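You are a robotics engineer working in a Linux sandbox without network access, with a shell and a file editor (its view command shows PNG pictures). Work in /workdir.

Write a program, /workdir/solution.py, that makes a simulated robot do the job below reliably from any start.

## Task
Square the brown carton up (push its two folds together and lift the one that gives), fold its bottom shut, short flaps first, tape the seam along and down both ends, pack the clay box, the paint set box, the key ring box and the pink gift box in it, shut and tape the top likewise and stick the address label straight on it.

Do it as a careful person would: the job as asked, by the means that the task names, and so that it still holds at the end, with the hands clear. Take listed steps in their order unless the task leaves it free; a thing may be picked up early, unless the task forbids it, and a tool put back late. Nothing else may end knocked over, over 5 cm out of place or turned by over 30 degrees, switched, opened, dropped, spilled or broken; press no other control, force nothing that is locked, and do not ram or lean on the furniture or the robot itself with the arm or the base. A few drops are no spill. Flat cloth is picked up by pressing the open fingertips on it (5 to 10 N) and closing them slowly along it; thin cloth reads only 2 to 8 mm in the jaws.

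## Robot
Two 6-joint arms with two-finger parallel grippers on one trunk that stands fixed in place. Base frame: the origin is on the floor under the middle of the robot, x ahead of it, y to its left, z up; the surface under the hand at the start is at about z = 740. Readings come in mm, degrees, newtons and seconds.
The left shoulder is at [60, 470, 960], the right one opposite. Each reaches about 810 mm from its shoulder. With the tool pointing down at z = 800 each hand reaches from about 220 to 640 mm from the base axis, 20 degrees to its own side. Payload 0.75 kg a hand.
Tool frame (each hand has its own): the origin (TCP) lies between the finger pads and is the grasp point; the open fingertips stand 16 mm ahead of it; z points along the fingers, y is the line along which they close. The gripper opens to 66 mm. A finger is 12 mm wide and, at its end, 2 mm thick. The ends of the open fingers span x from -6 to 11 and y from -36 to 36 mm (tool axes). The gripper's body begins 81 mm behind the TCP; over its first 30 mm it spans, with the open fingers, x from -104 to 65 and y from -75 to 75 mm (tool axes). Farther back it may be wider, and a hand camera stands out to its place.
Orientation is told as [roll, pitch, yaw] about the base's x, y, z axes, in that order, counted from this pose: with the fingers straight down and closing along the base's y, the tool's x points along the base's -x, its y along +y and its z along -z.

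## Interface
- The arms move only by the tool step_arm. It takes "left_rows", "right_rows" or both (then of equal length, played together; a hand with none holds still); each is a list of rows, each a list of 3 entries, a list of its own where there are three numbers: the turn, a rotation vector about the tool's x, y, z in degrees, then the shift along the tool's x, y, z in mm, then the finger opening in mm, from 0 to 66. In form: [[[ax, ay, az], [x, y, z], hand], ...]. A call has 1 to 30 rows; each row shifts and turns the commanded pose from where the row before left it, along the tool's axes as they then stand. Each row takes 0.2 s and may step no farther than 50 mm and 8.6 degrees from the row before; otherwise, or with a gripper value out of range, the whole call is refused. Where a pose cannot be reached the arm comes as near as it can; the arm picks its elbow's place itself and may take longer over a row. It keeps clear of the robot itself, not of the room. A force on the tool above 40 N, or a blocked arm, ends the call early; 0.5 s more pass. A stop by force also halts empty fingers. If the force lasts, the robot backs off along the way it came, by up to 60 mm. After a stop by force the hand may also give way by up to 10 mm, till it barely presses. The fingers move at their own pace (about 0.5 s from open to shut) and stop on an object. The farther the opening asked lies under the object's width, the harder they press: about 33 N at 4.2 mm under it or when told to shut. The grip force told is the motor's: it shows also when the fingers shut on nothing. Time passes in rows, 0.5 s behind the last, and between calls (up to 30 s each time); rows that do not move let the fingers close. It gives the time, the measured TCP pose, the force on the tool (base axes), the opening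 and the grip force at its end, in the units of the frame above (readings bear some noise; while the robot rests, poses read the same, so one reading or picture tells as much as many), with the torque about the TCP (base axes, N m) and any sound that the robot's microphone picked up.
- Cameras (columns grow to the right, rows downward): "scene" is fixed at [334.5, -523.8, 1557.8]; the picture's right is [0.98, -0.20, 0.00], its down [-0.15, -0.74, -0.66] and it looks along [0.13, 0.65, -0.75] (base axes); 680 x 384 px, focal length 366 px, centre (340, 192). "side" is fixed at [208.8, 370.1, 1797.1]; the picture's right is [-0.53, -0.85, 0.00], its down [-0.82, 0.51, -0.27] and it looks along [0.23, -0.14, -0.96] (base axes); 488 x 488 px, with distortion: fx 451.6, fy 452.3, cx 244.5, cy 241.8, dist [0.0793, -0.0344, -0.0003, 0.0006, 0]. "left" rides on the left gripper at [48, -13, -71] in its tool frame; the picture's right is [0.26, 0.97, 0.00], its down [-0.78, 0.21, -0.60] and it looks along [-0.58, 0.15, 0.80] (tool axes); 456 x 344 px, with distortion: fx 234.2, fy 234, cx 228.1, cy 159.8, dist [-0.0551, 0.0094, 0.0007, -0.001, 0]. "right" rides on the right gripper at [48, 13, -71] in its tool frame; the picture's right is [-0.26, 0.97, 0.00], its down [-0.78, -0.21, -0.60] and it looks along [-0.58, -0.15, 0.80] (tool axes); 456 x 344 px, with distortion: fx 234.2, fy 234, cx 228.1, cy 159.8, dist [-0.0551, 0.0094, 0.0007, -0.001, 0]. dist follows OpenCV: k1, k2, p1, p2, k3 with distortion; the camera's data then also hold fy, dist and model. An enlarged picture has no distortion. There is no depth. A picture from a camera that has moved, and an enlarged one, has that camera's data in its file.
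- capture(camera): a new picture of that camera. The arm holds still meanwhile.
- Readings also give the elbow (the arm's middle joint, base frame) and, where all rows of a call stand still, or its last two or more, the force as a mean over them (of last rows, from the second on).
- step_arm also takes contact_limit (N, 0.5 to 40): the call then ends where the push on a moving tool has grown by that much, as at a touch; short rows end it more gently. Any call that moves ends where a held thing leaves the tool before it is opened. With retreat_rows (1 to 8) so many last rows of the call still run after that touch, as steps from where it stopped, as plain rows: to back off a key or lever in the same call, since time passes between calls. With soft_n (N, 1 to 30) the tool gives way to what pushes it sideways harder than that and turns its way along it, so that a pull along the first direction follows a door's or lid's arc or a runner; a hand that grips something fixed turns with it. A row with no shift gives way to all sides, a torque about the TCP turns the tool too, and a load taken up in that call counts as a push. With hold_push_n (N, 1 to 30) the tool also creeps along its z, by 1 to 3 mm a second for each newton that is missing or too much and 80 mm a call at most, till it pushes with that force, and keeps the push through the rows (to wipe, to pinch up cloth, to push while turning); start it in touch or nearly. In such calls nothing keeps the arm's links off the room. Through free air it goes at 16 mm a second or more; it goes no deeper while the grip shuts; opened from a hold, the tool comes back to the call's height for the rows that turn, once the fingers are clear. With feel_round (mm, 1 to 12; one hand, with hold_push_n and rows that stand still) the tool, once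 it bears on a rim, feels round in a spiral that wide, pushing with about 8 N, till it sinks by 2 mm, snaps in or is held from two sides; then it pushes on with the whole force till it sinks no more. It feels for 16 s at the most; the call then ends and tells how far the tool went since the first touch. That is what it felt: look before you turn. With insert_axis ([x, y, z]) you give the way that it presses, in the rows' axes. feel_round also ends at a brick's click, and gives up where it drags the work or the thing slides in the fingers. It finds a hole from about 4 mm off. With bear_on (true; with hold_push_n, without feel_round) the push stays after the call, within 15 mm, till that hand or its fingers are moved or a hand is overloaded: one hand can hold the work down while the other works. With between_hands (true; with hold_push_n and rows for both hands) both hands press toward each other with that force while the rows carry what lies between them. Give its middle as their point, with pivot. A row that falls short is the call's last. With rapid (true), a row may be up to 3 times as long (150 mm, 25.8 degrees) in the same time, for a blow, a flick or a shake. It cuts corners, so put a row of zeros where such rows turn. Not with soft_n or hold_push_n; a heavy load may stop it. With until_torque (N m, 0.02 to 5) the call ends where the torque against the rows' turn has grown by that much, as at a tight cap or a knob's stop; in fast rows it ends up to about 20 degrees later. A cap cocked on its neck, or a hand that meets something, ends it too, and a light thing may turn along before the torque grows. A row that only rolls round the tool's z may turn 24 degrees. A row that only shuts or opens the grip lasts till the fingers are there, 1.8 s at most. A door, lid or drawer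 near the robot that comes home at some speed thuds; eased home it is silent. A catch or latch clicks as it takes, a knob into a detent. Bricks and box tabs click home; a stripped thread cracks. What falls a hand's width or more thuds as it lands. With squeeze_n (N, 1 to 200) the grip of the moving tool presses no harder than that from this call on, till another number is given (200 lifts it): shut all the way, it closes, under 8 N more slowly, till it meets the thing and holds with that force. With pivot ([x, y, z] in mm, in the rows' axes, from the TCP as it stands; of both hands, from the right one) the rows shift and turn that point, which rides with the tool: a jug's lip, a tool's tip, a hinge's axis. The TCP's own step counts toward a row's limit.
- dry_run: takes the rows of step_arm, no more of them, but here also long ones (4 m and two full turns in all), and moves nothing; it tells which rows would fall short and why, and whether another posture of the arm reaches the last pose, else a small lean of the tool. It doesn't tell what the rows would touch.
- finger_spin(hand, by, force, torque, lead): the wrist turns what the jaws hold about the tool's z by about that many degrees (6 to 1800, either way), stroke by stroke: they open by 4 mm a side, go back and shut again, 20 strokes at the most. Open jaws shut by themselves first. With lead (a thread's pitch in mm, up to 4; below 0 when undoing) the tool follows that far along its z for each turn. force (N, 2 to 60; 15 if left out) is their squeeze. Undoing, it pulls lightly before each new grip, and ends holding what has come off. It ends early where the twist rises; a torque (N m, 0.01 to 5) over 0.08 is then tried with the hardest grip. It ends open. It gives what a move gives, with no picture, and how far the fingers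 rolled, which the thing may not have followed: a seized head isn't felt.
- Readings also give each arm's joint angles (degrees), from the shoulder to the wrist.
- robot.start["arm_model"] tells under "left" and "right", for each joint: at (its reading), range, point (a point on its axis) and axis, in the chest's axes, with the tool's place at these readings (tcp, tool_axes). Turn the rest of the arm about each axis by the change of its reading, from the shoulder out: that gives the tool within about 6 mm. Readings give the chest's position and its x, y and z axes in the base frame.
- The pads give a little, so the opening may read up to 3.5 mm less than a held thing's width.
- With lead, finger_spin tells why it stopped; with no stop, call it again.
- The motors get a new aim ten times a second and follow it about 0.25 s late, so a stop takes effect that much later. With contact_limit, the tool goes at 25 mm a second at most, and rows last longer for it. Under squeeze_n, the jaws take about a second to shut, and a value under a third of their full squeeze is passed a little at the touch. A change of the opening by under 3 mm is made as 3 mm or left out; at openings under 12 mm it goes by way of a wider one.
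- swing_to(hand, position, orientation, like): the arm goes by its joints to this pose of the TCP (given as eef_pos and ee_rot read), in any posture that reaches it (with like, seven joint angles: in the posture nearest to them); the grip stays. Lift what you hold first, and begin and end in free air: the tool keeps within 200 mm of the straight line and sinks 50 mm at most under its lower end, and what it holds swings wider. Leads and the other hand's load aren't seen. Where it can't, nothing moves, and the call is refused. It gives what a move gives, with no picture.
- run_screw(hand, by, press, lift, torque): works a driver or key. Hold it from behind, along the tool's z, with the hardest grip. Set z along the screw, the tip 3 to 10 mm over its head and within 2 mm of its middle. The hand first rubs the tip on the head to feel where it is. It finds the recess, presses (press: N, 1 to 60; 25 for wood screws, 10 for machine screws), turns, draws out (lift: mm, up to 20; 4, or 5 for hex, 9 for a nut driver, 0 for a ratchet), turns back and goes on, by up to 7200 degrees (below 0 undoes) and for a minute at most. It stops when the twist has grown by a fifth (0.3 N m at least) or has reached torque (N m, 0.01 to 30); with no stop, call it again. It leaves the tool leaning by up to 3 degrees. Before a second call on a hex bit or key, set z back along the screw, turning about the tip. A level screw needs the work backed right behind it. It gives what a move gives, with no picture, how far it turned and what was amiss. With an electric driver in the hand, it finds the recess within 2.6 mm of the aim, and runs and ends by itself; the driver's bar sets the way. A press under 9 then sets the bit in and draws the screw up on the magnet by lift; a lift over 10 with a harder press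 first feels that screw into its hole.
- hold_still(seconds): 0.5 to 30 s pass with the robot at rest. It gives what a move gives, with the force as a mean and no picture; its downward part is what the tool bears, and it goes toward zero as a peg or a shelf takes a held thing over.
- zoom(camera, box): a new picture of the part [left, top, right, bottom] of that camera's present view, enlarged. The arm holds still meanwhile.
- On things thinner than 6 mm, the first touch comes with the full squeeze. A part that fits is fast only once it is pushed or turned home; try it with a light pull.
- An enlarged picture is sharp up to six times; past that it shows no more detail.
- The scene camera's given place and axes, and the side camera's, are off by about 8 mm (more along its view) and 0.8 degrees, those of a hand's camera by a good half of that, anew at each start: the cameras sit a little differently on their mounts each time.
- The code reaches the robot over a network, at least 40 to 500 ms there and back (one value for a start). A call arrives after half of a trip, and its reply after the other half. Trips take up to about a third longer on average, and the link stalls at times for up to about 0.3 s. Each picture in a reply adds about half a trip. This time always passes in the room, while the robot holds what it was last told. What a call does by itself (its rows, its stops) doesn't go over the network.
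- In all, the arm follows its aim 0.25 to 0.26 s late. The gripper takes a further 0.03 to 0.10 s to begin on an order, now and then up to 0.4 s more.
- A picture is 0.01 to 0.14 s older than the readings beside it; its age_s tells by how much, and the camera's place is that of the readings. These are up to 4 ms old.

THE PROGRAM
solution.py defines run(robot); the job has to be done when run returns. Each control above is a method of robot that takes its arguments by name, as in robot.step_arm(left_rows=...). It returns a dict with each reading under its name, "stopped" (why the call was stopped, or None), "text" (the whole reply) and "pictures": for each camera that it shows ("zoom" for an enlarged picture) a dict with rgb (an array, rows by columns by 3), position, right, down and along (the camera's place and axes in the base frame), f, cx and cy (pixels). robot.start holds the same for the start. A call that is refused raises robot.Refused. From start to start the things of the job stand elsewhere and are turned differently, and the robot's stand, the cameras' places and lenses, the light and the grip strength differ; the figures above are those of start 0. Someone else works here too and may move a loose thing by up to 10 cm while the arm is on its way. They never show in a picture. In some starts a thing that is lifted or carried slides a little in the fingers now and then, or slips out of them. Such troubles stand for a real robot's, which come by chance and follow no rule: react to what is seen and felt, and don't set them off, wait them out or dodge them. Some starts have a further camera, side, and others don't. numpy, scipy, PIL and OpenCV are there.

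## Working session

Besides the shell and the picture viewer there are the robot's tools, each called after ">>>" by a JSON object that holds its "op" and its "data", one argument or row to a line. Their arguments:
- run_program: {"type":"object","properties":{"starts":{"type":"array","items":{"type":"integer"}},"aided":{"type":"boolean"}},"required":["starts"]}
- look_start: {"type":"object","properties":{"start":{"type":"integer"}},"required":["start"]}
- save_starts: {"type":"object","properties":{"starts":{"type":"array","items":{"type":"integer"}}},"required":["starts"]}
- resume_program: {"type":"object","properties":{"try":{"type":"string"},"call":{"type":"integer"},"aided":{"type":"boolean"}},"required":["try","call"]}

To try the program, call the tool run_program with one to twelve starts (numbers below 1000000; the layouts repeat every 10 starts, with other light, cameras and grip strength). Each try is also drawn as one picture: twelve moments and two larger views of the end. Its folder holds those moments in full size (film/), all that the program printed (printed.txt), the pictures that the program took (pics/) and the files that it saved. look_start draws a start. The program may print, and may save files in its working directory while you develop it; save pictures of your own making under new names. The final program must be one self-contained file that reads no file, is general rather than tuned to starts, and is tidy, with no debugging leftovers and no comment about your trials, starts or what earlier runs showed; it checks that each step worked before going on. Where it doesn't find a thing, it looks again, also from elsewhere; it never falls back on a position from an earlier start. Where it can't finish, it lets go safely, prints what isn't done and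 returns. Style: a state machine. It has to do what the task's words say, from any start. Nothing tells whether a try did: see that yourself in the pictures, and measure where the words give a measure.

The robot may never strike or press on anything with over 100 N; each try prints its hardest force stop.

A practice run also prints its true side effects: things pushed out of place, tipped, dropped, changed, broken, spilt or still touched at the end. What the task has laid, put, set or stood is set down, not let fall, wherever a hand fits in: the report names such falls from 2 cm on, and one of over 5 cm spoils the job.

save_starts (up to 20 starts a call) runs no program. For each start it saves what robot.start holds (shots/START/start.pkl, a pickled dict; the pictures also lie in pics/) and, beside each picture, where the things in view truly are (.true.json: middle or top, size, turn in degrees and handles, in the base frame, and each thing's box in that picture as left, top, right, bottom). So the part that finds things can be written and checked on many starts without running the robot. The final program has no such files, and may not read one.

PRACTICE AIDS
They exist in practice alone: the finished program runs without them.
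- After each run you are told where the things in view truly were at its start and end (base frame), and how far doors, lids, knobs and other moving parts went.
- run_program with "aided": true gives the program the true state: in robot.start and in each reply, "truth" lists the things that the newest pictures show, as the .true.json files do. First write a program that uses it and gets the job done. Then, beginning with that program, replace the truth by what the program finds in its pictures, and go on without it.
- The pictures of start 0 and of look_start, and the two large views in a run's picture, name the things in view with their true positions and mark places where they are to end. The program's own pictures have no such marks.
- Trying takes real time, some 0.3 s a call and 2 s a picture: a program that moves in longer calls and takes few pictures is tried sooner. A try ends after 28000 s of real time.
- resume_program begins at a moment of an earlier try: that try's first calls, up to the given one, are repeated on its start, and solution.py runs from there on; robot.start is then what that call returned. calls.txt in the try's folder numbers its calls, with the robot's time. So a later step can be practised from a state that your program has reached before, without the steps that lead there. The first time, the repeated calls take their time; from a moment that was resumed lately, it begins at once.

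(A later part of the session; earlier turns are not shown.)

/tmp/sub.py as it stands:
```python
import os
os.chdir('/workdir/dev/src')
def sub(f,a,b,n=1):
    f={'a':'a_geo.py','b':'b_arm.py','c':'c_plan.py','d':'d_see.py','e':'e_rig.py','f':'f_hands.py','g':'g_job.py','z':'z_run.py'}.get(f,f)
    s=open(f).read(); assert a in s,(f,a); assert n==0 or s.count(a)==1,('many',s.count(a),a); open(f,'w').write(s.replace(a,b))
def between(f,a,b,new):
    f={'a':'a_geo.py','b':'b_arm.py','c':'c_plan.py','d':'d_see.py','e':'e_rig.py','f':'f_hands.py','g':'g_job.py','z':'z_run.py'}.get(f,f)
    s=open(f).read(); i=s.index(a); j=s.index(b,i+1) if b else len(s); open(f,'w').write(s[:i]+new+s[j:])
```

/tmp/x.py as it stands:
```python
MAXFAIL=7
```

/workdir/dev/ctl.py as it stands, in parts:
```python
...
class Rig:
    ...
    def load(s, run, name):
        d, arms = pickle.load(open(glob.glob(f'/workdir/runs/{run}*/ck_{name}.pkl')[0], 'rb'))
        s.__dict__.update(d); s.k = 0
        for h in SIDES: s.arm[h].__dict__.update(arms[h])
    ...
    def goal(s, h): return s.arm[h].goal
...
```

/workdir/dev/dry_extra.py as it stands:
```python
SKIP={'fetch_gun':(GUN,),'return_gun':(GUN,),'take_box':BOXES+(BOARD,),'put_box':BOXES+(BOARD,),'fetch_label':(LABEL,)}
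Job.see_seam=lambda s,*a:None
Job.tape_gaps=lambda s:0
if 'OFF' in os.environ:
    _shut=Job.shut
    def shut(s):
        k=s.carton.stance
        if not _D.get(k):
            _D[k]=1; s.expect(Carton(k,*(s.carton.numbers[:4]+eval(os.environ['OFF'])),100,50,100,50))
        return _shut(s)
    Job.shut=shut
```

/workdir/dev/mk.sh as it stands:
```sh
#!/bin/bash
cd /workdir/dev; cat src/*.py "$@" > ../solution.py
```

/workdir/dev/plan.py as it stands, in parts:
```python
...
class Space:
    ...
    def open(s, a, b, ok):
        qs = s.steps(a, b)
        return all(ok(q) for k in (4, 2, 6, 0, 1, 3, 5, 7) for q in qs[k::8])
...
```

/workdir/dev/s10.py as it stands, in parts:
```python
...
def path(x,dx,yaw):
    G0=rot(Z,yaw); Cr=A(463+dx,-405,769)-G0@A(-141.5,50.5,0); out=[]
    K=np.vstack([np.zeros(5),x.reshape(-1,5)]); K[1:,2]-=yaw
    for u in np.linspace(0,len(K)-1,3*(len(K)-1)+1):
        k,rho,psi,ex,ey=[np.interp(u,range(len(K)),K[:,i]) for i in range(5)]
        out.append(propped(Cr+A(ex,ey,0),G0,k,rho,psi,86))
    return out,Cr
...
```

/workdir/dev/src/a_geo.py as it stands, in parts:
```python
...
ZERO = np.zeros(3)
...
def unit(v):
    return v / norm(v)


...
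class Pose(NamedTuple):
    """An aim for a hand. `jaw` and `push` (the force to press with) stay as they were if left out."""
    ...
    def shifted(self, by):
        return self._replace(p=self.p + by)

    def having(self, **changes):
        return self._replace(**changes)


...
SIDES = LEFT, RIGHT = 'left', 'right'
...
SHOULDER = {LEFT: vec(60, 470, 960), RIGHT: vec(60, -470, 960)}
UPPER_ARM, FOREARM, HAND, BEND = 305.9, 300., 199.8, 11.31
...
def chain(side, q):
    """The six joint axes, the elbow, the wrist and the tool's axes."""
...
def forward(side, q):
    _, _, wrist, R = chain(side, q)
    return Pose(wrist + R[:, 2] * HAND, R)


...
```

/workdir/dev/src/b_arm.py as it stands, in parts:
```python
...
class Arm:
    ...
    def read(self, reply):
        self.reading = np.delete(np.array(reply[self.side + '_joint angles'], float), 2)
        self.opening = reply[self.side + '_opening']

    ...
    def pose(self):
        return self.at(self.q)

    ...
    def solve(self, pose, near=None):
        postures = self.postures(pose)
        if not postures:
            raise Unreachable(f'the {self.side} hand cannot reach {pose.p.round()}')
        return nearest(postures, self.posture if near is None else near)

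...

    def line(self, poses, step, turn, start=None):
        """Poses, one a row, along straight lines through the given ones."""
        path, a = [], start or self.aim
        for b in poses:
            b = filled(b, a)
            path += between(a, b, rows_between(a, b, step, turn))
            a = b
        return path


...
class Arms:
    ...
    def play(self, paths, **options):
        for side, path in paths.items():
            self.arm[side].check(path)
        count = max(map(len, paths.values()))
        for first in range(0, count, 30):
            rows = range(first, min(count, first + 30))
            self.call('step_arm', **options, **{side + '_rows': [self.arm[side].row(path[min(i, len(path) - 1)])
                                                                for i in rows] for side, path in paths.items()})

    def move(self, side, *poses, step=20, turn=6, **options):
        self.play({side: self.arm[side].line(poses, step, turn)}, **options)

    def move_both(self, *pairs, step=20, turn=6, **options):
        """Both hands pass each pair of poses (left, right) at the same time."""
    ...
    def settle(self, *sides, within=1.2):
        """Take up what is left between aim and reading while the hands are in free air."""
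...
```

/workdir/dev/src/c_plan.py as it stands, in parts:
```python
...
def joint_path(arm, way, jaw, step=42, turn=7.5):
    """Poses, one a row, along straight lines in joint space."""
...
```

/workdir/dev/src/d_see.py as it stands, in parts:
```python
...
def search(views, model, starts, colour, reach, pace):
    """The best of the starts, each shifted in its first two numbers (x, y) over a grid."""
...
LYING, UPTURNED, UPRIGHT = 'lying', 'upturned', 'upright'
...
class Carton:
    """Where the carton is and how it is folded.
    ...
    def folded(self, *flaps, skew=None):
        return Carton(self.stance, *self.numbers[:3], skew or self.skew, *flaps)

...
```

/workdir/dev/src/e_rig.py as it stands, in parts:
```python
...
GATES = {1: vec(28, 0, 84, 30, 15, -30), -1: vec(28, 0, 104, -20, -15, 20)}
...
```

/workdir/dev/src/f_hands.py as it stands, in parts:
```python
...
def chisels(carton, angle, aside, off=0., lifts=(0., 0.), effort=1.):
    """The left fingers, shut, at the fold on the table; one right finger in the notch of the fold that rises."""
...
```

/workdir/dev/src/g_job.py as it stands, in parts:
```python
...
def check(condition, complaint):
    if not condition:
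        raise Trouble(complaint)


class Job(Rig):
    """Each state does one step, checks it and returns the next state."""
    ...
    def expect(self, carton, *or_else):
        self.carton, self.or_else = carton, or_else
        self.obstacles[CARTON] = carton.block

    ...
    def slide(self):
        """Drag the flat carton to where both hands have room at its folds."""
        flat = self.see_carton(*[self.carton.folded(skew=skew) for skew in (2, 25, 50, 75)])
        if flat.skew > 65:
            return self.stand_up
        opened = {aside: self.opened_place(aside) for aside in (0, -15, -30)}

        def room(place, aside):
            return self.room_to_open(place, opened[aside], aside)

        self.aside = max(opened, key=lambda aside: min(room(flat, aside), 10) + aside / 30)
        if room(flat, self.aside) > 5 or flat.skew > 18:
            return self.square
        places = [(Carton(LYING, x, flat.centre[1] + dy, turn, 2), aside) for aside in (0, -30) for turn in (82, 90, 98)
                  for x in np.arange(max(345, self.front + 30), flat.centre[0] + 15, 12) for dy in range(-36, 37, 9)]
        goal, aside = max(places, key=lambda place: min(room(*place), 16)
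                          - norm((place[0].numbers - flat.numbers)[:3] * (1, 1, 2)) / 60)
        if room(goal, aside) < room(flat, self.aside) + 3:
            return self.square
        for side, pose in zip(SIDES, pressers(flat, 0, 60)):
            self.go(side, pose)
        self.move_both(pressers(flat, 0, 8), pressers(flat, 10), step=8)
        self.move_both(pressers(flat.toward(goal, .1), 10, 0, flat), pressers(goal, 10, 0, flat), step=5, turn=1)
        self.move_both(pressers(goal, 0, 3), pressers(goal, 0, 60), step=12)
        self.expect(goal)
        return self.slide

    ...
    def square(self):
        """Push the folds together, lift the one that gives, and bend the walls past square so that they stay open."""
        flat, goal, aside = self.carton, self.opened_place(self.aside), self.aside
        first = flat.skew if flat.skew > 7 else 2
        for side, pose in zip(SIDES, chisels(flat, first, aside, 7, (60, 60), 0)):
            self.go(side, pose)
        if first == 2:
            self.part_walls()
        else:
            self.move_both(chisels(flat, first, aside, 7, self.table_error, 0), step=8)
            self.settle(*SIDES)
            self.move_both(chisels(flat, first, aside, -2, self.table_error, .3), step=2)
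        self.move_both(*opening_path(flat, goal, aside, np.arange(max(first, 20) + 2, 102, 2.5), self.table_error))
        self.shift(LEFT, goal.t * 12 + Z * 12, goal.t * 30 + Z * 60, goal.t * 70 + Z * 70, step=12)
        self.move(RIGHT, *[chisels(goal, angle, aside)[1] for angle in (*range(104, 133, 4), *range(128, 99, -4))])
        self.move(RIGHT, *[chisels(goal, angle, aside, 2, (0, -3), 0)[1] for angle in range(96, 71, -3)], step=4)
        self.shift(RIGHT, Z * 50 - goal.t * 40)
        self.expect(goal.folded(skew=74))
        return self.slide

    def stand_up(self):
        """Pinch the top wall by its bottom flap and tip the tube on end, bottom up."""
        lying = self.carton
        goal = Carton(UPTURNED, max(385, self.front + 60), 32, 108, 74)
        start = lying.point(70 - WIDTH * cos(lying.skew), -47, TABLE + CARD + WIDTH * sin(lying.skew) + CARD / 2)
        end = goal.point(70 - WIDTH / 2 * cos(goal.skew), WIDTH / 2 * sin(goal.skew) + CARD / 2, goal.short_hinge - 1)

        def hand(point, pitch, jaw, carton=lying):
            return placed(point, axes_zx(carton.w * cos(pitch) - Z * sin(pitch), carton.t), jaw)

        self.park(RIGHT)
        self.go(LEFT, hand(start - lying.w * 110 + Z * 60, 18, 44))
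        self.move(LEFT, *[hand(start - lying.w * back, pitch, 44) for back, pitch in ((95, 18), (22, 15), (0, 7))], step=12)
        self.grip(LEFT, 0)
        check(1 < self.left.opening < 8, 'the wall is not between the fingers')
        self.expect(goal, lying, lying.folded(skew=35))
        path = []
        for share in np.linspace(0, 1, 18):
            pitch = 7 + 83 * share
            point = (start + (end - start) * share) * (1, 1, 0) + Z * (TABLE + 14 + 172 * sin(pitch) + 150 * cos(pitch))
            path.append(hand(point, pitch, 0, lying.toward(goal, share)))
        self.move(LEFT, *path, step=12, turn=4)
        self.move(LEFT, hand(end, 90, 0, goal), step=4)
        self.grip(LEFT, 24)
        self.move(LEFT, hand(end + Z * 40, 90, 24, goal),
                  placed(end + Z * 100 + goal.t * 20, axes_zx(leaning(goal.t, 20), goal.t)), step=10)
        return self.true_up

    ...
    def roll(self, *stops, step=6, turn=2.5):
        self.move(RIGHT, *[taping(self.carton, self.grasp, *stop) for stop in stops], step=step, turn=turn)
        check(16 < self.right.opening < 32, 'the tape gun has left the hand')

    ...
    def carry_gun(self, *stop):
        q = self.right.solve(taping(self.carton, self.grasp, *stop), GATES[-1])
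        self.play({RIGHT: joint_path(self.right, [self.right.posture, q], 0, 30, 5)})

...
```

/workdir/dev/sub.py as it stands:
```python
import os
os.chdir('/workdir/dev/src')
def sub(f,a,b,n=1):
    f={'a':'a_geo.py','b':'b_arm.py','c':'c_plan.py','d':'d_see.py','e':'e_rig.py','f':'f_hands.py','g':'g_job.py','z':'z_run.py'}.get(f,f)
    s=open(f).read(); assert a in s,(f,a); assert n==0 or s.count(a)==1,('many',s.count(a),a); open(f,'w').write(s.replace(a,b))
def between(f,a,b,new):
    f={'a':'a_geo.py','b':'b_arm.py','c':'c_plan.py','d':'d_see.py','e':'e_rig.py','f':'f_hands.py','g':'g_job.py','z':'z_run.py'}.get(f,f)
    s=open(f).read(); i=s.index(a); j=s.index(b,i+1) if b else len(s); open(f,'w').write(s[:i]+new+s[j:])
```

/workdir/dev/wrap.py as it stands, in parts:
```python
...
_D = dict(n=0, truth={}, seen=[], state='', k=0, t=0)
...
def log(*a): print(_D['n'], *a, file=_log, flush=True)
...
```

```bash
cd /workdir/runs; python3 - <<'E'
import glob,re
for d in sorted(glob.glob('1[01][0-9]_start*')):
    try: L=open(d+'/log.txt').read().split('\n')
    except: continue
    st='';out=[]
    for i,l in enumerate(L):
        m=re.search(r'STATE (\w+)',l)
        if m: st=m.group(1)
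        if st in('slide','true_up') and 'truth C' in l:
            m=re.search(r' lw=(-?\d+)',l)
            out.append(st[0]+(m.group(1) if m else '?'))
        if st=='crease': break
    if out and int(d[:3])>=105: print(d,' '.join(out))
E
```

```text
105_start34 s2 s2 s72 t72 t83
105_start35 s2 s2 s2 s73 t72 t87
105_start36 s2 s71 t71 t85
105_start37 s2 s2 s73 t71 t83
105_start40 s2 s2 s73 t68 t87
105_start41 s2 s2 s72 t71 t79 t83
105_start42 s2 s2 s2 s73 t72 t82
105_start43 s2 s2 s72 t71 t85
105_start48 s2 s2 s2 s2 s73 t72 t83
105_start49 s2 s2 s71 t70 t88
107_start36 s2 s72 t70 t87
107_start37 s2 s2 s73 t72 t80 t85
107_start40 s2 s2 s70 t70 t79 t81 t79 t81 t83
107_start42 s2 s2 s2
107_start44 s2 s73 t72 t84
107_start45 s2 s2 s73 t73 t88
107_start47 s2 s2 s73 t72 t83
107_start53 s2 s73 t72 t87
108_start42 s69
111_start60 s73 t71 t80 t83
111_start61 s2 s2 s70 t69 t87
111_start62 s2 s2 s72 t70 t88
111_start63 s2 s2 s72 t68 t87
111_start64 s2 s69 t69 t86
111_start65 s2 s2 s74 t73 t82
111_start66 s69 t69 t82
111_start67 s2 s2 s73 t72 t84
111_start69 s2 s2 s71 t68 t88
114_start70 s2 s2 s73 t71 t80 t82
114_start71 s2 s2 s71 t71 t79 t83
114_start72 s73 t72 t80 t82
114_start73 s2 s2 s72 t71 t87
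114_start74 s73 t72 t80 t84
114_start75 s2 s2 s74 t73 t86
114_start76 s2 s2 s72 t71 t83
114_start77 s2 s2 s71 t70 t84
114_start78 s73 t71 t88
114_start79 s2 s2 s73 t72 t88
116_start80 s2 s71 t70 t83
116_start81 s2 s70 t70 t79 t81
116_start82 s2 s2 s72 t71 t88
116_start83 s2 s2 s68 t66 t86
116_start84 s2 s2 s72 t71 t88
116_start85 s2 s2 s71 t71 t88
116_start86 s2 s2 s64 s64 s64 s64 s61 s64 s61 s64 s64 s61
116_start87 s2 s2 s73 t71 t85
116_start88 s2 s2 s2 s69 t68 t84
116_start89 s2 s2 s73 t72 t86
```

```bash
cd /workdir/dev; python3 - <<'E'
exec(open('/workdir/dev/sub.py').read())
sub('g','if flat.skew > 65:','if flat.skew > 45:')
sub('g','goal = Carton(UPTURNED, max(385, self.front + 60), 32, 108, 74)','goal = Carton(UPTURNED, max(385, self.front + 60), 32, 108, lying.skew)')
E
cat >> dry_extra.py <<'E'
if 'SKEW' in os.environ:
    _su=Job.stand_up
    def stand_up(s):
        s.expect(s.carton.folded(skew=float(os.environ['SKEW']))); return _su(s)
    Job.stand_up=stand_up
    STOP='shut'
E
./mk.sh wrap.py wrap2.py; for k in 46 60 72; do for s in 5 6 8; do SKEW=$k python3 dry2.py $s 2>&1 | grep -E 'stand_up|true_up|calls|Not|ended'; done; done
```

```text
stand_up: the left hand cannot reach [463.  66. 968.]
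ended in shut
  stand_up left q3 29 @15 [463  66 942]; room -21 room0@15 [288 -14 858]; wrist 879 @15 [383 -14 855];
  true_up right q3 42 @1469 [447 -73 983];
5 calls 66 cpu 4
ended in shut
  stand_up left q3 40 @15 [432  66 968]; room -29 room0@15 [259 -38 858]; wrist 879 @15 [332 -38 855];
6 calls 62 cpu 3
ended in shut
  stand_up left q3 40 @15 [432  66 968]; room -29 room0@15 [259 -30 858]; wrist 879 @15 [332 -30 855];
8 calls 62 cpu 4
ended in shut
  stand_up left q3 28 @15 [469  84 968]; room -4 room0@15 [288  15 880]; wrist 901 @15 [383  15 877];
5 calls 62 cpu 4
ended in shut
  stand_up left room -8 room0@15 [279  -9 880]; wrist 901 @15 [332  -9 877];
6 calls 62 cpu 3
ended in shut
  stand_up left room -8 room0@15 [279  -1 880]; wrist 901 @15 [332  -1 877];
8 calls 62 cpu 3
ended in shut
  stand_up left q3 37 @15 [471  99 968]; room 8 room0@15 [288  44 893];
5 calls 61 cpu 4
ended in shut
  stand_up left room 4 room0@15 [290  20 892];
6 calls 61 cpu 3
ended in shut
  stand_up left room 4 room0@15 [290  28 892];
8 calls 61 cpu 4
```

```bash
cd /workdir/dev; python3 - <<'E'
exec(open('/workdir/dev/sub.py').read())
sub('g','if flat.skew > 45:','if flat.skew > 56:')
sub('g','''            self.move_both(chisels(flat, first, aside, 7, self.table_error, 0), step=8)
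            self.settle(*SIDES)
            self.move_both(chisels(flat, first, aside, -2, self.table_error, .3), step=2)
''','''            lifts = self.table_error + (0, first / 20)
            self.move_both(chisels(flat, first, aside, 7, lifts, 0), step=8)
            self.settle(*SIDES)
            self.move_both(chisels(flat, first, aside, -2, lifts, .3), step=2)
''')
E
echo "STOP='shut'" > /tmp/x.py; ./mk.sh wrap.py wrap2.py /tmp/x.py
```

```text
(no output)
```

>>> {"op": "resume_program", "data": {
  "try": "116_start86",
  "call": 96,
  "aided": true
}}

```text
start 86: the program ran to its end; ended at 268 s after 42 calls; force stops 0; side effects: none; picture: runs/117_start86/film.png
truly, at the start (base frame, mm): brown carton middle [430.0, 100.0, 742.0], turned -90.0 degrees; clay box middle [433.0, 285.0, 765.0], turned 179.0 degrees; brown carton inside top [385.0, 100.0, 818.0], turned -90.0 degrees; paint set box middle [439.0, 364.0, 763.0], turned 172.0 degrees; key ring box middle [445.0, 444.0, 761.0], turned -178.0 degrees; pink gift box middle [451.0, 524.0, 767.0], turned 169.0 degrees; address label middle [469.0, -250.0, 815.0], turned -90.0 degrees; brown carton back bottom flap middle [341.0, -50.0, 751.0], turned to 0.0 degrees (shut 90.0, open 0.0); order ware board middle [447.0, 404.0, 744.0], turned 176.0 degrees; brown carton right bottom flap middle [345.0, -85.0, 744.0], turned to -0.0 degrees (shut 90.0, open 0.0); brown carton front bottom flap middle [341.0, 100.0, 742.0], turned to 0.0 degrees (shut 90.0, open 0.0); brown carton back wall middle [430.0, -50.0, 751.0], turned to 178.0 degrees (shut 90.0, open 0.0); brown carton left bottom flap middle [345.0, 135.0, 748.0], turned to 0.0 degrees (shut 90.0, open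 0.0); brown carton left wall middle [430.0, 135.0, 748.0], turned to 2.0 degrees (shut 90.0, open 0.0); brown carton back top flap middle [519.0, -50.0, 751.0], turned to 0.0 degrees (shut 90.0, open 0.0); brown carton front top flap middle [519.0, 100.0, 742.0], turned to 0.0 degrees (shut 90.0, open 0.0)
truly, at the end (base frame, mm): brown carton middle [366.0, -88.0, 866.0], turned -40.0 degrees; clay box middle [433.0, 285.0, 765.0], turned 179.0 degrees; brown carton inside top [415.0, -29.0, 911.0], turned -40.0 degrees; paint set box middle [439.0, 364.0, 763.0], turned 172.0 degrees; key ring box middle [445.0, 444.0, 761.0], turned -178.0 degrees; pink gift box middle [451.0, 524.0, 767.0], turned 169.0 degrees; address label middle [469.0, -250.0, 815.0], turned -90.0 degrees; brown carton right bottom flap middle [479.0, -80.0, 896.0], turned to 116.5 degrees (shut 90.0, open 0.0); brown carton left bottom flap middle [357.0, 17.0, 896.0], turned to 116.1 degrees (shut 90.0, open 0.0); brown carton back bottom flap middle [470.0, 26.0, 955.0], turned to -1.4 degrees (shut 90.0, open 0.0); brown carton front bottom flap middle [366.0, -89.0, 955.0], turned to -1.4 degrees (shut 90.0, open 0.0); brown carton right wall middle [504.0, -103.0, 866.0], turned to 87.1 degrees (shut 90.0, open 0.0); brown carton left wall middle [332.0, 40.0, 866.0], turned to 87.1 degrees (shut 90.0, open 0.0); brown carton back wall middle [470.0, 25.0, 866.0], turned to 92.9 degrees (shut 90.0, open 0.0); brown carton right top flap middle [504.0, -103.0, 782.0], turned to -0.0 degrees (shut 90.0, open 0.0); brown carton left top flap middle [332.0, 40.0, 782.0], turned to 0.0 degrees (shut 90.0, open 0.0)
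truly, parts that move: brown carton back bottom flap turns from 90 (shut) to 0 (open) degrees: 0 at the start, -4.3 to 0 on the way, -1.4 at the end; brown carton right bottom flap turns from 90 (shut) to 0 (open) degrees: -0 at the start, -0.1 to 172 on the way, 116.5 at the end; brown carton front bottom flap turns from 90 (shut) to 0 (open) degrees: 0 at the start, -1.5 to 8.3 on the way, -1.4 at the end; brown carton back wall turns from 90 (shut) to 0 (open) degrees: 178 at the start, 79.9 to 178 on the way, 92.9 at the end; brown carton left bottom flap turns from 90 (shut) to 0 (open) degrees: 0 at the start, -0.6 to 172 on the way, 116.1 at the end; brown carton left wall turns from 90 (shut) to 0 (open) degrees: 2 at the start, 2 to 100.1 on the way, 87.1 at the end; brown carton back top flap turns from 90 (shut) to 0 (open) degrees: 0 at the start, 0 to 1.3 on the way, 1.3 at the end; brown carton front top flap turns from 90 (shut) to 0 (open) degrees: 0 at the start, 0 to 0.8 on the way, 0.3 at the end
ended in shut
```

```bash
cd /workdir/runs; cat 116_start85/printed.txt | cut -c1-170; awk '$1>=415 && $1<=470' 116_start85/log.txt | grep -v -E '^\S+ +fit' | cut -c1-190 | tail -48
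```

```text
tape_first_end: stopped in row 7 (right hand): the force on the tool passed its limit at 40 N (the readings are from after the stop); the commanded pose is now the measur
recover: stopped in row 5 (right hand): the force on the tool passed its limit at 40 N (the readings are from after the stop); the commanded pose is now the measured one
recover: stopped in row 5 (right hand): the force on the tool passed its limit at 40 N (the readings are from after the stop); the commanded pose is now the measured one
recover: stopped in row 6 (right hand): the force on the tool passed its limit at 40 N (the readings are from after the stop); the commanded pose is now the measured one
recover: stopped in row 5 (right hand): the force on the tool passed its limit at 40 N (the readings are from after the stop); the commanded pose is now the measured one
recover: stopped in row 6 (right hand): the force on the tool passed its limit at 40 N (the readings are from after the stop); the commanded pose is now the measured one
Not done: shut and tape its top; stick the label on
ended in recover
440       roller s -123 w 7 z -18 aim [-123.4  -25.   -60.4] push 5.6 F 5.4 give 0.0 dq [ 0.1 -0.4  0.8] o 21.8  
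441   L1680 r e[-1.   2.8  4.7] o21.8 F[-13  -2   1] q[ 65 -55]
442   L1672 r e[ 0.2 -0.7 -3.8] o21.8 F[ 21   2 -14] q[ 68 -57]
442       roller s -125 w -6 z -21 aim [-124.1  -18.2  -62. ] push 2.0 F 2.2 give 0.0 dq [-0.1  0.5  0. ] o 21.8  
443   NOTE heard: rip
443   L1675 r e[ 1.1 -0.6 -4.7] o21.8 F[ 15  -1 -13] q[ 68 -56]
443       roller s -124 w -5 z -18 aim [-123.1  -13.1  -62. ] push 5.6 F 5.7 give 0.0 dq [-0.1  0.7 -0.4] o 21.8  RIP
444   L1675 r e[ 0.9 -0.1 -3.8] o21.8 F[ 19  -1 -15] q[ 68 -56]
444       roller s -125 w -5 z -16 aim [-123.3  -10.   -62. ] push 5.6 F 5.7 give 0.0 dq [-0.   0.6 -0.6] o 21.8  
445   L1680 r e[0.8 3.1 4.1] o21.8 F[-14  -2   2] q[ 67 -56]
446   L1681 r e[ 0.3 -0.1  3. ] o21.8 F[-15  -2   1] q[ 65 -56]
447 !! step_arm Stopped stopped in row 7 (right hand): the force on the tool passed its limit at 40 N (the readings are from after the stop); the commanded pose is now the measured one [('l'
447   L1690 r e[0. 0. 0.] o21.8 F[-12  -2   0] q[ 69 -57]
447 FAILED tape_first_end Stopped('stopped in row 7 (right hand): the force on the tool passed its limit at 40 N (the readings are from after the stop); the commanded pose is now the measure
447 STATE recover t 850.6 tries 0
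448 !! step_arm Stopped stopped in row 5 (right hand): the force on the tool passed its limit at 40 N (the readings are from after the stop); the commanded pose is now the measured one [('l'
448   L1942 r e[0. 0. 0.] o21.8 F[ 2 -1 -2] q[ 66 -55]
448 FAILED recover Stopped('stopped in row 5 (right hand): the force on the tool passed its limit at 40 N (the readings are from after the stop); the commanded pose is now the measured one')
448 STATE recover t 850.6 tries 1
449 !! step_arm Stopped stopped in row 5 (right hand): the force on the tool passed its limit at 40 N (the readings are from after the stop); the commanded pose is now the measured one [('l'
449   L1942 r e[0. 0. 0.] o21.8 F[-3  0 -2] q[ 63 -54]
449 FAILED recover Stopped('stopped in row 5 (right hand): the force on the tool passed its limit at 40 N (the readings are from after the stop); the commanded pose is now the measured one')
449 STATE recover t 850.6 tries 2
450 !! step_arm Stopped stopped in row 6 (right hand): the force on the tool passed its limit at 40 N (the readings are from after the stop); the commanded pose is now the measured one [('l'
450   L1942 r e[0. 0. 0.] o21.8 F[ 1  0 -2] q[ 60 -54]
450 FAILED recover Stopped('stopped in row 6 (right hand): the force on the tool passed its limit at 40 N (the readings are from after the stop); the commanded pose is now the measured one')
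450 STATE recover t 850.6 tries 3
451 !! step_arm Stopped stopped in row 5 (right hand): the force on the tool passed its limit at 40 N (the readings are from after the stop); the commanded pose is now the measured one [('l'
451   L1942 r e[0. 0. 0.] o21.8 F[-5  0 -2] q[ 56 -55]
451 FAILED recover Stopped('stopped in row 5 (right hand): the force on the tool passed its limit at 40 N (the readings are from after the stop); the commanded pose is now the measured one')
451 STATE recover t 850.6 tries 4
452 !! step_arm Stopped stopped in row 6 (right hand): the force on the tool passed its limit at 40 N (the readings are from after the stop); the commanded pose is now the measured one [('l'
452   L1942 r e[0. 0. 0.] o21.8 F[-6 -1  0] q[ 52 -56]
452 FAILED recover Stopped('stopped in row 6 (right hand): the force on the tool passed its limit at 40 N (the readings are from after the stop); the commanded pose is now the measured one')
453   L0 l e[0. 0. 0.] o66.0 F[-1  2  2] q[94 25]
454   L0 l e[ 1.  -0.1  0.7] o66.0 F[ 0  1 -3] q[94 27]
455   L0 l e[-0.6 -1.5 -2.2] o65.6 F[ 5 -9 -4] q[96 30]
455   L0 r e[0. 0. 0.] o21.8 F[-4  0  0] q[ 52 -56]
456   L0 r e[ 0.5 -1.1  0.3] o41.8 F[-1  0  1] q[ 52 -56]
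457   L0 r e[-0.7 -1.2 -4.7] o41.8 F[20  1 -8] q[ 53 -56]
458   L0 r e[-1.8  2.8 -7.6] o41.8 F[20  1 -9] q[ 60 -58]
459   NOTE heard: snap
459   L0 r e[-3.   1.3 -6.3] o41.8 F[18  0 -8] q[ 67 -60]
460   L0 r e[-2.7  0.8 -5.7] o41.8 F[17 -1 -7] q[ 71 -62]
461   L0 r e[-1.8 -0.9 -3.8] o41.8 F[14 -2 -5] q[ 75 -65]
462   L0 r e[-4.  -0.5 -6.3] o41.8 F[ 2  0 -6] q[ 75 -65]
463 END C[380.0, -72.0, 792.0] y141.0 t90 clay box[448.0, 20.0, 763.0] y-40.0 t0 paint set[408.0, -37.0, 761.0] y-39.0 t0 key ring [412.0, -32.0, 787.0] y-39.0 t0 pink gift[447.0, 14.0, 797.
464 END C[380.0, -72.0, 792.0] y141.0 t90 clay box[448.0, 20.0, 763.0] y-40.0 t0 key ring [412.0, -32.0, 787.0] y-39.0 t0 pink gift[447.0, 14.0, 797.0] y-37.0 t0 address l[519.0, -250.0, 815
```

```bash
cd /workdir/runs; ls 116_start85 | grep -v ck_ ; sed -n 447,452p 116_start85/calls.txt | cut -c1-400; grep '!! step_arm' 116_start85/log.txt | sed 's/.*measured one//' ; echo; grep -h '!! ' 1[01]*/log.txt | grep 'right hand' | wc -l; for f in 10[2-9]*/log.txt 11*/log.txt; do awk -v f=$f '/STATE/{st=$3} /!! /&&/right hand/{print f, st, $1, $8, $(NF-3),$(NF-2),$(NF-1),$NF}' $f; done | cut -c1-150 | grep -v recover
```

```text
calls.txt
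film
film.png
log.txt
pics
printed.txt
solution.py
start.pkl
views.pkl
447 852.5 s step_arm
448 854.0 s step_arm
449 855.5 s step_arm
450 857.2 s step_arm
451 858.7 s step_arm
452 860.4 s step_arm
 [('l', array([397.4,  26.4, 863.5])), ('r', array([ 678.9, -201.1,  897.2]))]
 [('l', array([397.5,  26.4, 863.5])), ('r', array([ 688.9, -213.1,  887.5]))]
 [('l', array([397.8,  26.1, 864.9])), ('r', array([ 697.4, -224.7,  878.4]))]
 [('l', array([397.7,  26.4, 864.8])), ('r', array([ 704.1, -235. ,  871.1]))]
 [('l', array([397.9,  25.9, 865.4])), ('r', array([ 709.8, -247.2,  863.5]))]
 [('l', array([398.6,  26.6, 866.1])), ('r', array([ 716.1, -259.2,  858.1]))]

20
102_start35/log.txt tape_first_end 418 4 705.5, -236.3, 890. ]))]
107_start40/log.txt fetch_gun 203 30 array([ 478.9, -407.9, 930.6]))]
107_start40/log.txt fetch_gun 236 1 array([ 455.3, -358.3, 780.5]))]
109_start44/log.txt tape_last_end 252 7 array([213.6, 205.4, 973. ]))]
111_start63/log.txt fetch_gun 470 12 array([ 418.4, -416.7, 853.1]))]
111_start69/log.txt realign 460 10 array([ 443.4, -180.2, 919.7]))]
111_start69/log.txt shut 493 5 ('r', array([413.8, -61.3, 895.8]))]
111_start69/log.txt shut 514 4 ('r', array([413.8, -60.1, 896.3]))]
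111_start69/log.txt shut 542 2 ('r', array([414.7, -61.1, 899.1]))]
111_start69/log.txt shut 560 5 array([420. , -54.4, 905.9]))]
116_start85/log.txt tape_first_end 447 7 array([ 678.9, -201.1, 897.2]))]
```

```bash
cd /workdir/runs; python3 - <<'E'
import glob,re
for d in sorted(glob.glob('11[1-6]_start*')):
    try: L=open(d+'/log.txt').read().split('\n')
    except: continue
    out=[]
    for i,l in enumerate(L):
        if 'STATE tape_seam' in l or 'FAILED tape_first_end St' in l:
            mv=[x for x in L[max(0,i-8):i] if re.match(r'\d+ +L\d+ r',x)]
            g=[x for x in L[:i] if ' grasp ' in x][-1]
            q=[re.search(r'F\[(.*?)\] q\[(.*?)\]',x).groups() for x in mv[-2:]]
            out.append('%s q%s->%s F%s sl%s'%('X' if 'FAILED' in l else ' ',q[0][1].split()[0],q[1][1].split()[0],q[1][0].split()[0],g.split('[')[1].split()[0]))
    if out: print(d,' | '.join(out))
E
```

```text
111_start60   q81->107 F12 sl81.2 |   q65->111 F12 sl81.3
111_start61   q80->107 F13 sl81.8 |   q67->111 F12 sl81.6
111_start62   q80->108 F13 sl81.3 |   q72->113 F10 sl82.1
111_start63   q79->107 F12 sl81.9 |   q71->113 F12 sl83.9
111_start64   q83->108 F13 sl82.3 |   q83->108 F12 sl82.4
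111_start65   q81->108 F12 sl83.4 |   q71->110 F12 sl84.3
111_start66   q88->111 F12 sl83.1 |   q85->109 F13 sl82.4 |   q71->112 F12 sl82.1
111_start67   q82->108 F13 sl81.5 |   q73->112 F12 sl82.2
111_start69   q79->109 F12 sl78.9
116_start80   q80->107 F12 sl81.3 |   q67->111 F11 sl81.3
116_start81   q82->108 F12 sl83.1 |   q70->112 F11 sl82.5
116_start82   q82->108 F13 sl83.4 |   q73->113 F11 sl83.9
116_start83   q80->109 F13 sl81.8 |   q71->115 F12 sl84.
116_start84   q80->107 F14 sl81.2 |   q70->112 F11 sl81.4
116_start85   q82->109 F12 sl82.7 | X q65->69 F-12 sl82.2
116_start87   q91->112 F13 sl85.6 |   q87->108 F13 sl83.7 |   q76->115 F12 sl85.6
116_start88   q83->108 F12 sl82.6 |   q81->107 F12 sl82.9 |   q69->112 F12 sl82.3
116_start89   q80->107 F11 sl82.8 |   q76->115 F10 sl84.
```

```bash
cd /workdir/dev; grep STATE ../runs/116_start85/log.txt | tail -12 | head -5; cat > /tmp/x.py <<'E'
def _exp(s):
    _D['state']='exp'
    s.carry_gun(-160, 40, -20)
    s.roll((-150,45,-58))
    arm=s.right; base=arm.aim.having(push=ZERO)
    W=lambda p:p.p-p.R[:,2]*HAND-SHOULDER[RIGHT]
    out=unit(W(base)*(1,1,0)); log('base q',arm.posture,'wrist',W(base))
    def at(q3):
        for d in np.arange(-60,100,.5):
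            p=base.shifted(out*d)
            if arm.solve(p)[2]<q3: return p
    def attempt(tag,*poses,**k):
        try: s.move(RIGHT,*poses,**k); r='ok'
        except Stopped as e: r='STOP '+str(e)[8:16]+str(e)[66:76]
        log('EXP',tag,r,'q',arm.q[1:3],'F',s.reply['right_force'],'o',arm.opening); return r=='ok'
    def ratchet(goal):
        for i in range(12):
            q=arm.posture; g=arm.solve(goal); d=g-q
            if d[2]<.5 and d[1]>-.5: return attempt('fin',goal,step=6)
            mid=q+d*min(1,4/max(np.abs(d[1:3])))
            a=mid.copy(); a[2]=q[2]-.3; a[1]=min(mid[1]-.3,q[1]-.3)
            P=[Pose(forward(RIGHT,x).p-forward(RIGHT,x).R[:,2]*HAND,None) for x in (a,mid)]
            P=[arm.at(x) for x in (a,mid)]
            P=[Pose(p.p-p.R[:,2]*HAND+goal.R[:,2]*HAND,goal.R) for p in P]
            attempt('  ratchet',*P,step=6)
            if np.abs(mid-g).max()<.1: return
    for q3 in (72,66,60,54):
        for step in (1.5,3,6,12):
            p=at(q3)
            ratchet(p.shifted(-out*8)) if arm.posture[2]<q3+2 else None
            attempt('  out',p,step=6)
            ok=attempt('q3 %d step %s'%(q3,step),p.shifted(-out*16+Z*19),step=step)
            if not ok: break
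    ratchet(at(75))
    raise _Halt
Job.tape_first_end=_exp
E
./mk.sh wrap.py wrap2.py /tmp/x.py
```

```text
369 STATE put_box t 702.5 tries 0
378 STATE take_box t 717.1 tries 0
378 STATE true_up t 717.1 tries 0
384 STATE crease t 721.6 tries 0
390 STATE shut t 740.9 tries 0
```

```bash
cd /workdir/dev; grep STATE ../runs/116_start85/log.txt | tail -8 | head -3
```

```text
390 STATE shut t 740.9 tries 0
411 STATE fetch_gun t 786.0 tries 0
421 STATE tape_first_end t 816.5 tries 0
```

>>> {"op": "resume_program", "data": {
  "try": "116_start85",
  "call": 421,
  "aided": true
}}

```text
start 85: the program ran to its end; ended at 890 s after 37 calls; force stops 6, the hardest at 40 N; side effects: carton back top is still touched; carton front top is still touched; ca gun is still touched; picture: runs/118_start85/film.png
truly, at the start (base frame, mm): brown carton middle [480.0, 100.0, 742.0], turned -90.0 degrees; clay box middle [461.0, 574.0, 765.0], turned 0.0 degrees; brown carton inside top [435.0, 100.0, 818.0], turned -90.0 degrees; paint set box middle [458.0, 494.0, 763.0], turned -7.0 degrees; key ring box middle [454.0, 414.0, 761.0], turned 3.0 degrees; pink gift box middle [451.0, 334.0, 767.0], turned -10.0 degrees; address label middle [519.0, -250.0, 815.0], turned -90.0 degrees; brown carton back bottom flap middle [391.0, -50.0, 751.0], turned to 0.0 degrees (shut 90.0, open 0.0); brown carton front bottom flap middle [391.0, 100.0, 742.0], turned to 0.0 degrees (shut 90.0, open 0.0); brown carton left bottom flap middle [395.0, 135.0, 748.0], turned to 0.0 degrees (shut 90.0, open 0.0); brown carton right bottom flap middle [395.0, -85.0, 744.0], turned to -0.0 degrees (shut 90.0, open 0.0); brown carton back wall middle [480.0, -50.0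, 751.0], turned to 178.0 degrees (shut 90.0, open 0.0); brown carton left wall middle [480.0, 135.0, 748.0], turned to 2.0 degrees (shut 90.0, open 0.0); order ware board middle [451.0, 454.0, 744.0], turned -3.0 degrees; brown carton back top flap middle [569.0, -50.0, 751.0], turned to 0.0 degrees (shut 90.0, open 0.0); brown carton front top flap middle [569.0, 100.0, 742.0], turned to 0.0 degrees (shut 90.0, open 0.0)
truly, at the end (base frame, mm): brown carton middle [380.0, -72.0, 792.0], turned 141.0 degrees; clay box middle [448.0, 19.0, 763.0], turned -40.0 degrees; paint set box middle [409.0, -37.0, 761.0], turned -39.0 degrees; key ring box middle [412.0, -32.0, 787.0], turned -39.0 degrees; pink gift box middle [447.0, 14.0, 797.0], turned -37.0 degrees; address label middle [519.0, -250.0, 815.0], turned -90.0 degrees; brown carton right top flap middle [369.0, 37.0, 833.0], turned to 99.0 degrees (shut 90.0, open 0.0); brown carton back top flap middle [448.0, 23.0, 852.0], turned to 75.7 degrees (shut 90.0, open 0.0); brown carton front top flap middle [404.0, -42.0, 848.0], turned to 82.4 degrees (shut 90.0, open 0.0); red tape gun middle [633.0, -191.0, 908.0], turned 145.0 degrees; brown carton right wall middle [338.0, 60.0, 792.0], turned to 87.4 degrees (shut 90.0, open 0.0); brown carton back wall middle [471.0, 52.0, 792.0], turned to 92.6 degrees (shut 90.0, open 0.0); brown carton left top flap middle [483.0, -57.0, 834.0], turned to 98.3 degrees (shut 90.0, open 0.0); brown carton right bottom flap middle [369.0, 37.0, 745.0], turned to 89.7 degrees (shut 90.0, open 0.0); brown carton back bottom flap middle [447.0, 22.0, 742.0], turned to 90.0 degrees (shut 90.0, open 0.0); brown carton front bottom flap middle [404.0, -42.0, 742.0], turned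 to 90.0 degrees (shut 90.0, open 0.0)
truly, parts that move: brown carton back bottom flap turns from 90 (shut) to 0 (open) degrees: 0 at the start, -3.2 to 90.8 on the way, 90 at the end; brown carton front bottom flap turns from 90 (shut) to 0 (open) degrees: 0 at the start, 0 to 90.8 on the way, 90 at the end; brown carton left bottom flap turns from 90 (shut) to 0 (open) degrees: 0 at the start, -0.2 to 172 on the way, 89.8 at the end; brown carton right bottom flap turns from 90 (shut) to 0 (open) degrees: -0 at the start, -0.1 to 172 on the way, 89.7 at the end; brown carton back wall turns from 90 (shut) to 0 (open) degrees: 178 at the start, 70.4 to 178 on the way, 92.6 at the end; brown carton left wall turns from 90 (shut) to 0 (open) degrees: 2 at the start, 2 to 109.6 on the way, 87.4 at the end; brown carton back top flap turns from 90 (shut) to 0 (open) degrees: 0 at the start, -115.7 to 90.5 on the way, 75.7 at the end; brown carton front top flap turns from 90 (shut) to 0 (open) degrees: 0 at the start, -118.5 to 90.7 on the way, 82.4 at the end
ended in exp
```

```bash
cd /workdir/runs; grep -E 'EXP|base q|resumed|Error|Trace' 118_start85/log.txt | cut -c1-150
```

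```text
421 resumed /workdir/runs/116_start85/ck_421_tape_first_end_816.5.pkl
423 base q [  9.5  50.5  64.5 -75.3 -53.9 120. ] wrist [537.7  90.4  16.8]
424 EXP   ratchet ok q [48.9 67.8] F [6.1, 0.7, -2.6] o 21.8
425 EXP   ratchet ok q [46.5 72.7] F [6.3, 1.6, -3.6] o 21.8
426 EXP   ratchet ok q [45.2 75.2] F [5.4, 1.0, -2.9] o 21.8
427 EXP   out ok q [46.5 72.1] F [-14.9, -1.4, -1.0] o 21.8
428 EXP q3 72 step 1.5 ok q [42.5 76.9] F [18.0, 3.3, -11.9] o 21.8
429 EXP   out ok q [46.5 71.8] F [-15.3, -2.2, -0.9] o 21.8
430 EXP q3 72 step 3 ok q [42.1 77.4] F [17.3, 1.9, -10.0] o 21.8
431 EXP   out ok q [46.5 71.8] F [-13.6, -2.2, -0.7] o 21.8
432 EXP q3 72 step 6 ok q [42.4 77. ] F [17.9, 2.4, -10.6] o 21.8
433 EXP   out ok q [46.5 72. ] F [-13.8, -2.3, -1.0] o 21.8
434 EXP q3 72 step 12 ok q [42.7 76.8] F [17.0, 2.1, -9.9] o 21.8
435 EXP   out ok q [49.2 66.3] F [-16.3, -3.1, -0.3] o 21.8
436 EXP q3 66 step 1.5 ok q [45.3 71.5] F [19.1, 2.5, -10.8] o 21.8
437 EXP   out ok q [49.3 66.2] F [-14.8, -2.8, -0.7] o 21.8
438 EXP q3 66 step 3 ok q [44.9 72. ] F [18.8, 2.5, -10.7] o 21.8
439 EXP   out ok q [49.5 66. ] F [-15.5, -2.1, -1.2] o 21.8
440 EXP q3 66 step 6 ok q [45.3 71.4] F [19.6, 2.3, -9.5] o 21.8
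441 EXP   out ok q [49.4 66.2] F [-15.7, -2.7, -1.1] o 21.8
442 EXP q3 66 step 12 STOP in row 3mit at 40  q [49.3 70.4] F [-14.3, -1.9, -1.2] o 21.8
443 EXP   out ok q [53.4 59.3] F [-17.9, -3.7, -1.9] o 21.8
444 EXP q3 60 step 1.5 STOP in row 1imit at 40 q [53.5 62.8] F [-6.0, -0.9, -1.3] o 21.8
445 EXP   out ok q [56.5 53.8] F [-18.9, -3.4, -0.7] o 21.8
446 EXP q3 54 step 1.5 STOP in row 8mit at 40  q [56.5 57. ] F [-8.8, -2.4, -1.1] o 21.8
447 EXP   ratchet STOP in row 9mit at 40  q [56.5 57.9] F [-14.5, -1.7, -0.3] o 21.8
448 EXP   ratchet ok q [56.5 61.5] F [18.7, 2.0, -10.7] o 21.8
449 EXP   ratchet STOP in row 4mit at 40  q [56.4 61.6] F [0.3, -0.7, -1.9] o 21.8
450 EXP   ratchet STOP in row 9mit at 40  q [56.3 61.7] F [3.7, 0.7, -3.2] o 21.8
451 EXP   ratchet ok q [54.1 65.5] F [6.4, 0.9, -2.5] o 21.8
452 EXP   ratchet ok q [50.7 69.8] F [7.0, 1.5, -2.7] o 21.8
453 EXP   ratchet ok q [47.5 73.3] F [4.5, 1.1, -2.2] o 21.8
454 EXP   ratchet ok q [46.5 75. ] F [6.8, 1.6, -3.6] o 21.8
```

```bash
cd /workdir/dev; python3 - <<'E'
exec(open('/workdir/dev/sub.py').read())
sub('b','''    def line(self, poses, step, turn, start=None):''','''    def by_turns(self, path):
        """The path with shoulder and elbow moving by turns while the arm is stretched under a heavy load.

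        If the one rose while the other bent, their friction would read as a collision."""
        if self.load[0] < .5 or any(pose.push.any() for pose in path):
            return path

        def bent(pose, q, shoulder, elbow):
            return pose.shifted(chain(self.side, q + (0, shoulder, elbow, 0, 0, 0))[2] - chain(self.side, q)[2])

        rows, stretch, first, begin, q = [], [], self.aim, self.posture, self.posture
        for last in path:
            q = self.solve(last, q)
            stretch.append(last)
            rise, bend = begin[1] - q[1], q[2] - begin[2]
            if begin[2] < 73 and rise > 0 and bend > -.3:
                if rise < 6 and bend < 4 and last is not path[-1]:
                    continue
                stairs = bent(first, begin, .3, -.3), bent(last, q, -.3, -bend - .5), bent(last, q, 0, -bend - .6), last
                stretch = self.line(stairs, 6, 2.5, first)
            rows, stretch, first, begin = rows + stretch, [], last, q
        return rows

    def line(self, poses, step, turn, start=None):''')
sub('b','''        for side, path in paths.items():
            self.arm[side].check(path)
        count''','''        for side, path in paths.items():
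            self.arm[side].check(path)
        paths = {side: self.arm[side].by_turns(path) for side, path in paths.items()}
        count''')
E
sed -n '/^def joint_path/,$p' src/c_plan.py; cat > /tmp/x.py <<'E'
def _exp(s):
    _D['state']='exp'
    s.carry_gun(-160, 40, -20)
    s.roll((-150,45,-58))
    arm=s.right; base=arm.aim.having(push=ZERO)
    W=lambda p:p.p-p.R[:,2]*HAND-SHOULDER[RIGHT]
    out=unit(W(base)*(1,1,0)); log('base q',arm.posture,'wrist',W(base))
    def at(q3):
        for d in np.arange(-60,100,.5):
            p=base.shifted(out*d)
            if arm.solve(p)[2]<q3: return p
    def attempt(tag,*poses,**k):
        t=_D['t']
        try: s.move(RIGHT,*poses,**k); r='ok'
        except Stopped as e: r='STOP '+str(e)[8:17]
        log('EXP',tag,r,'q',arm.q[1:3],'F',s.reply['right_force'],'o',arm.opening,'t %.1f'%(_D['t']-t)); return r=='ok'
    for q3 in (66,60,54,48):
        p=at(q3); attempt('  out',p,step=6)
        attempt('q3 %d up'%q3,p.shifted(Z*40))
        attempt('  down',p,step=6)
        attempt('q3 %d in'%q3,at(76).shifted(Z*40),step=6)
    attempt('  out',at(58),step=6)
    s.play({RIGHT: joint_path(arm, [arm.posture, GATES[-1]], 0, 30, 5)})
    log('EXP gate ok')
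    raise _Halt
Job.tape_first_end=_exp
E
./mk.sh wrap.py wrap2.py /tmp/x.py
```

```text
def joint_path(arm, way, jaw, step=42, turn=7.5):
    """Poses, one a row, along straight lines in joint space."""
    path = []
    for a, b in zip(way, way[1:]):
        probes = [arm.at(q) for q in np.linspace(a, b, 9)]
        rows = 8 * max(max(norm(u.p - v.p) / step, norm(rotvec(u.R.T @ v.R)) / turn) for u, v in zip(probes, probes[1:]))
        rows = math.ceil(max(rows, np.abs(b - a).max() / 12, 1))
        path += [arm.at(q).having(jaw=jaw, push=ZERO) for q in np.linspace(a, b, rows + 1)[1:]]
    return path
```

>>> {"op": "resume_program", "data": {
  "try": "116_start85",
  "call": 421,
  "aided": true
}}

```text
start 85: the program ran to its end; ended at 886 s after 38 calls; force stops 10, the hardest at 40 N; side effects: ca gun is still touched; picture: runs/119_start85/film.png
truly, at the start (base frame, mm): brown carton middle [480.0, 100.0, 742.0], turned -90.0 degrees; clay box middle [461.0, 574.0, 765.0], turned 0.0 degrees; brown carton inside top [435.0, 100.0, 818.0], turned -90.0 degrees; paint set box middle [458.0, 494.0, 763.0], turned -7.0 degrees; key ring box middle [454.0, 414.0, 761.0], turned 3.0 degrees; pink gift box middle [451.0, 334.0, 767.0], turned -10.0 degrees; address label middle [519.0, -250.0, 815.0], turned -90.0 degrees; brown carton back bottom flap middle [391.0, -50.0, 751.0], turned to 0.0 degrees (shut 90.0, open 0.0); brown carton front bottom flap middle [391.0, 100.0, 742.0], turned to 0.0 degrees (shut 90.0, open 0.0); brown carton left bottom flap middle [395.0, 135.0, 748.0], turned to 0.0 degrees (shut 90.0, open 0.0); brown carton right bottom flap middle [395.0, -85.0, 744.0], turned to -0.0 degrees (shut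 90.0, open 0.0); brown carton back wall middle [480.0, -50.0, 751.0], turned to 178.0 degrees (shut 90.0, open 0.0); brown carton left wall middle [480.0, 135.0, 748.0], turned to 2.0 degrees (shut 90.0, open 0.0); order ware board middle [451.0, 454.0, 744.0], turned -3.0 degrees; brown carton back top flap middle [569.0, -50.0, 751.0], turned to 0.0 degrees (shut 90.0, open 0.0); brown carton front top flap middle [569.0, 100.0, 742.0], turned to 0.0 degrees (shut 90.0, open 0.0)
truly, at the end (base frame, mm): brown carton middle [377.0, -22.0, 792.0], turned 126.0 degrees; clay box middle [467.0, 49.0, 763.0], turned -55.0 degrees; brown carton inside top [439.0, 24.0, 748.0], turned 126.0 degrees; paint set box middle [414.0, 5.0, 761.0], turned -54.0 degrees; key ring box middle [419.0, 8.0, 787.0], turned -54.0 degrees; pink gift box middle [464.0, 43.0, 797.0], turned -52.0 degrees; address label middle [519.0, -250.0, 815.0], turned -90.0 degrees; red tape gun middle [712.0, -213.0, 883.0], turned 152.0 degrees; label feeder middle [545.0, -250.0, 777.0], turned -90.0 degrees; door lever middle [139.0, 671.0, 1021.0], turned to -0.0 degrees (shut 0.0, open 40.0); brown carton left wall middle [504.0, -64.0, 792.0], turned to 87.4 degrees (shut 90.0, open 0.0); brown carton left top flap middle [480.0, -34.0, 834.0], turned to 98.2 degrees (shut 90.0, open 0.0); order ware board middle [451.0, 454.0, 744.0], turned -3.0 degrees; brown carton left bottom flap middle [480.0, -34.0, 745.0], turned to 89.7 degrees (shut 90.0, open 0.0); brown carton back top flap middle [482.0, 63.0, 876.0], turned to 30.1 degrees (shut 90.0, open 0.0); brown carton back wall middle [497.0, 74.0, 792.0], turned to 92.6 degrees (shut 90.0, open 0.0)
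truly, parts that move: brown carton back bottom flap turns from 90 (shut) to 0 (open) degrees: 0 at the start, 0 to 0 on the way, 0 at the end; brown carton front bottom flap turns from 90 (shut) to 0 (open) degrees: 0 at the start, 0 to 0 on the way, 0 at the end; brown carton left bottom flap turns from 90 (shut) to 0 (open) degrees: 0 at the start, 0 to 89.8 on the way, 89.7 at the end; brown carton right bottom flap turns from 90 (shut) to 0 (open) degrees: -0 at the start, -0 to -0 on the way, -0 at the end; brown carton back wall turns from 90 (shut) to 0 (open) degrees: 178 at the start, 92.6 to 178 on the way, 92.6 at the end; brown carton left wall turns from 90 (shut) to 0 (open) degrees: 2 at the start, 2 to 87.4 on the way, 87.4 at the end; brown carton back top flap turns from 90 (shut) to 0 (open) degrees: 0 at the start, 0 to 90.5 on the way, 30.1 at the end; brown carton front top flap turns from 90 (shut) to 0 (open) degrees: 0 at the start, 0 to 90.7 on the way, 43.1 at the end
_exp: stopped in row 8 (right hand): the force on the tool passed its limit at 40 N (the readings are from after the stop); the commanded pose is now the measured one
recover: stopped in row 2 (right hand): the force on the tool passed its limit at 40 N (the readings are from after the stop); the commanded pose is now the measured one
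return_gun: stopped in row 4 (right hand): the force on the tool passed its limit at 40 N (the readings are from after the stop); the commanded pose is now the measured one
return_gun: stopped in row 6 (right hand): the force on the tool passed its limit at 40 N (the readings are from after the stop); the commanded pose is now the measured one
recover: the right hand cannot reach [ 763. -235.  922.]
ended in recover
```

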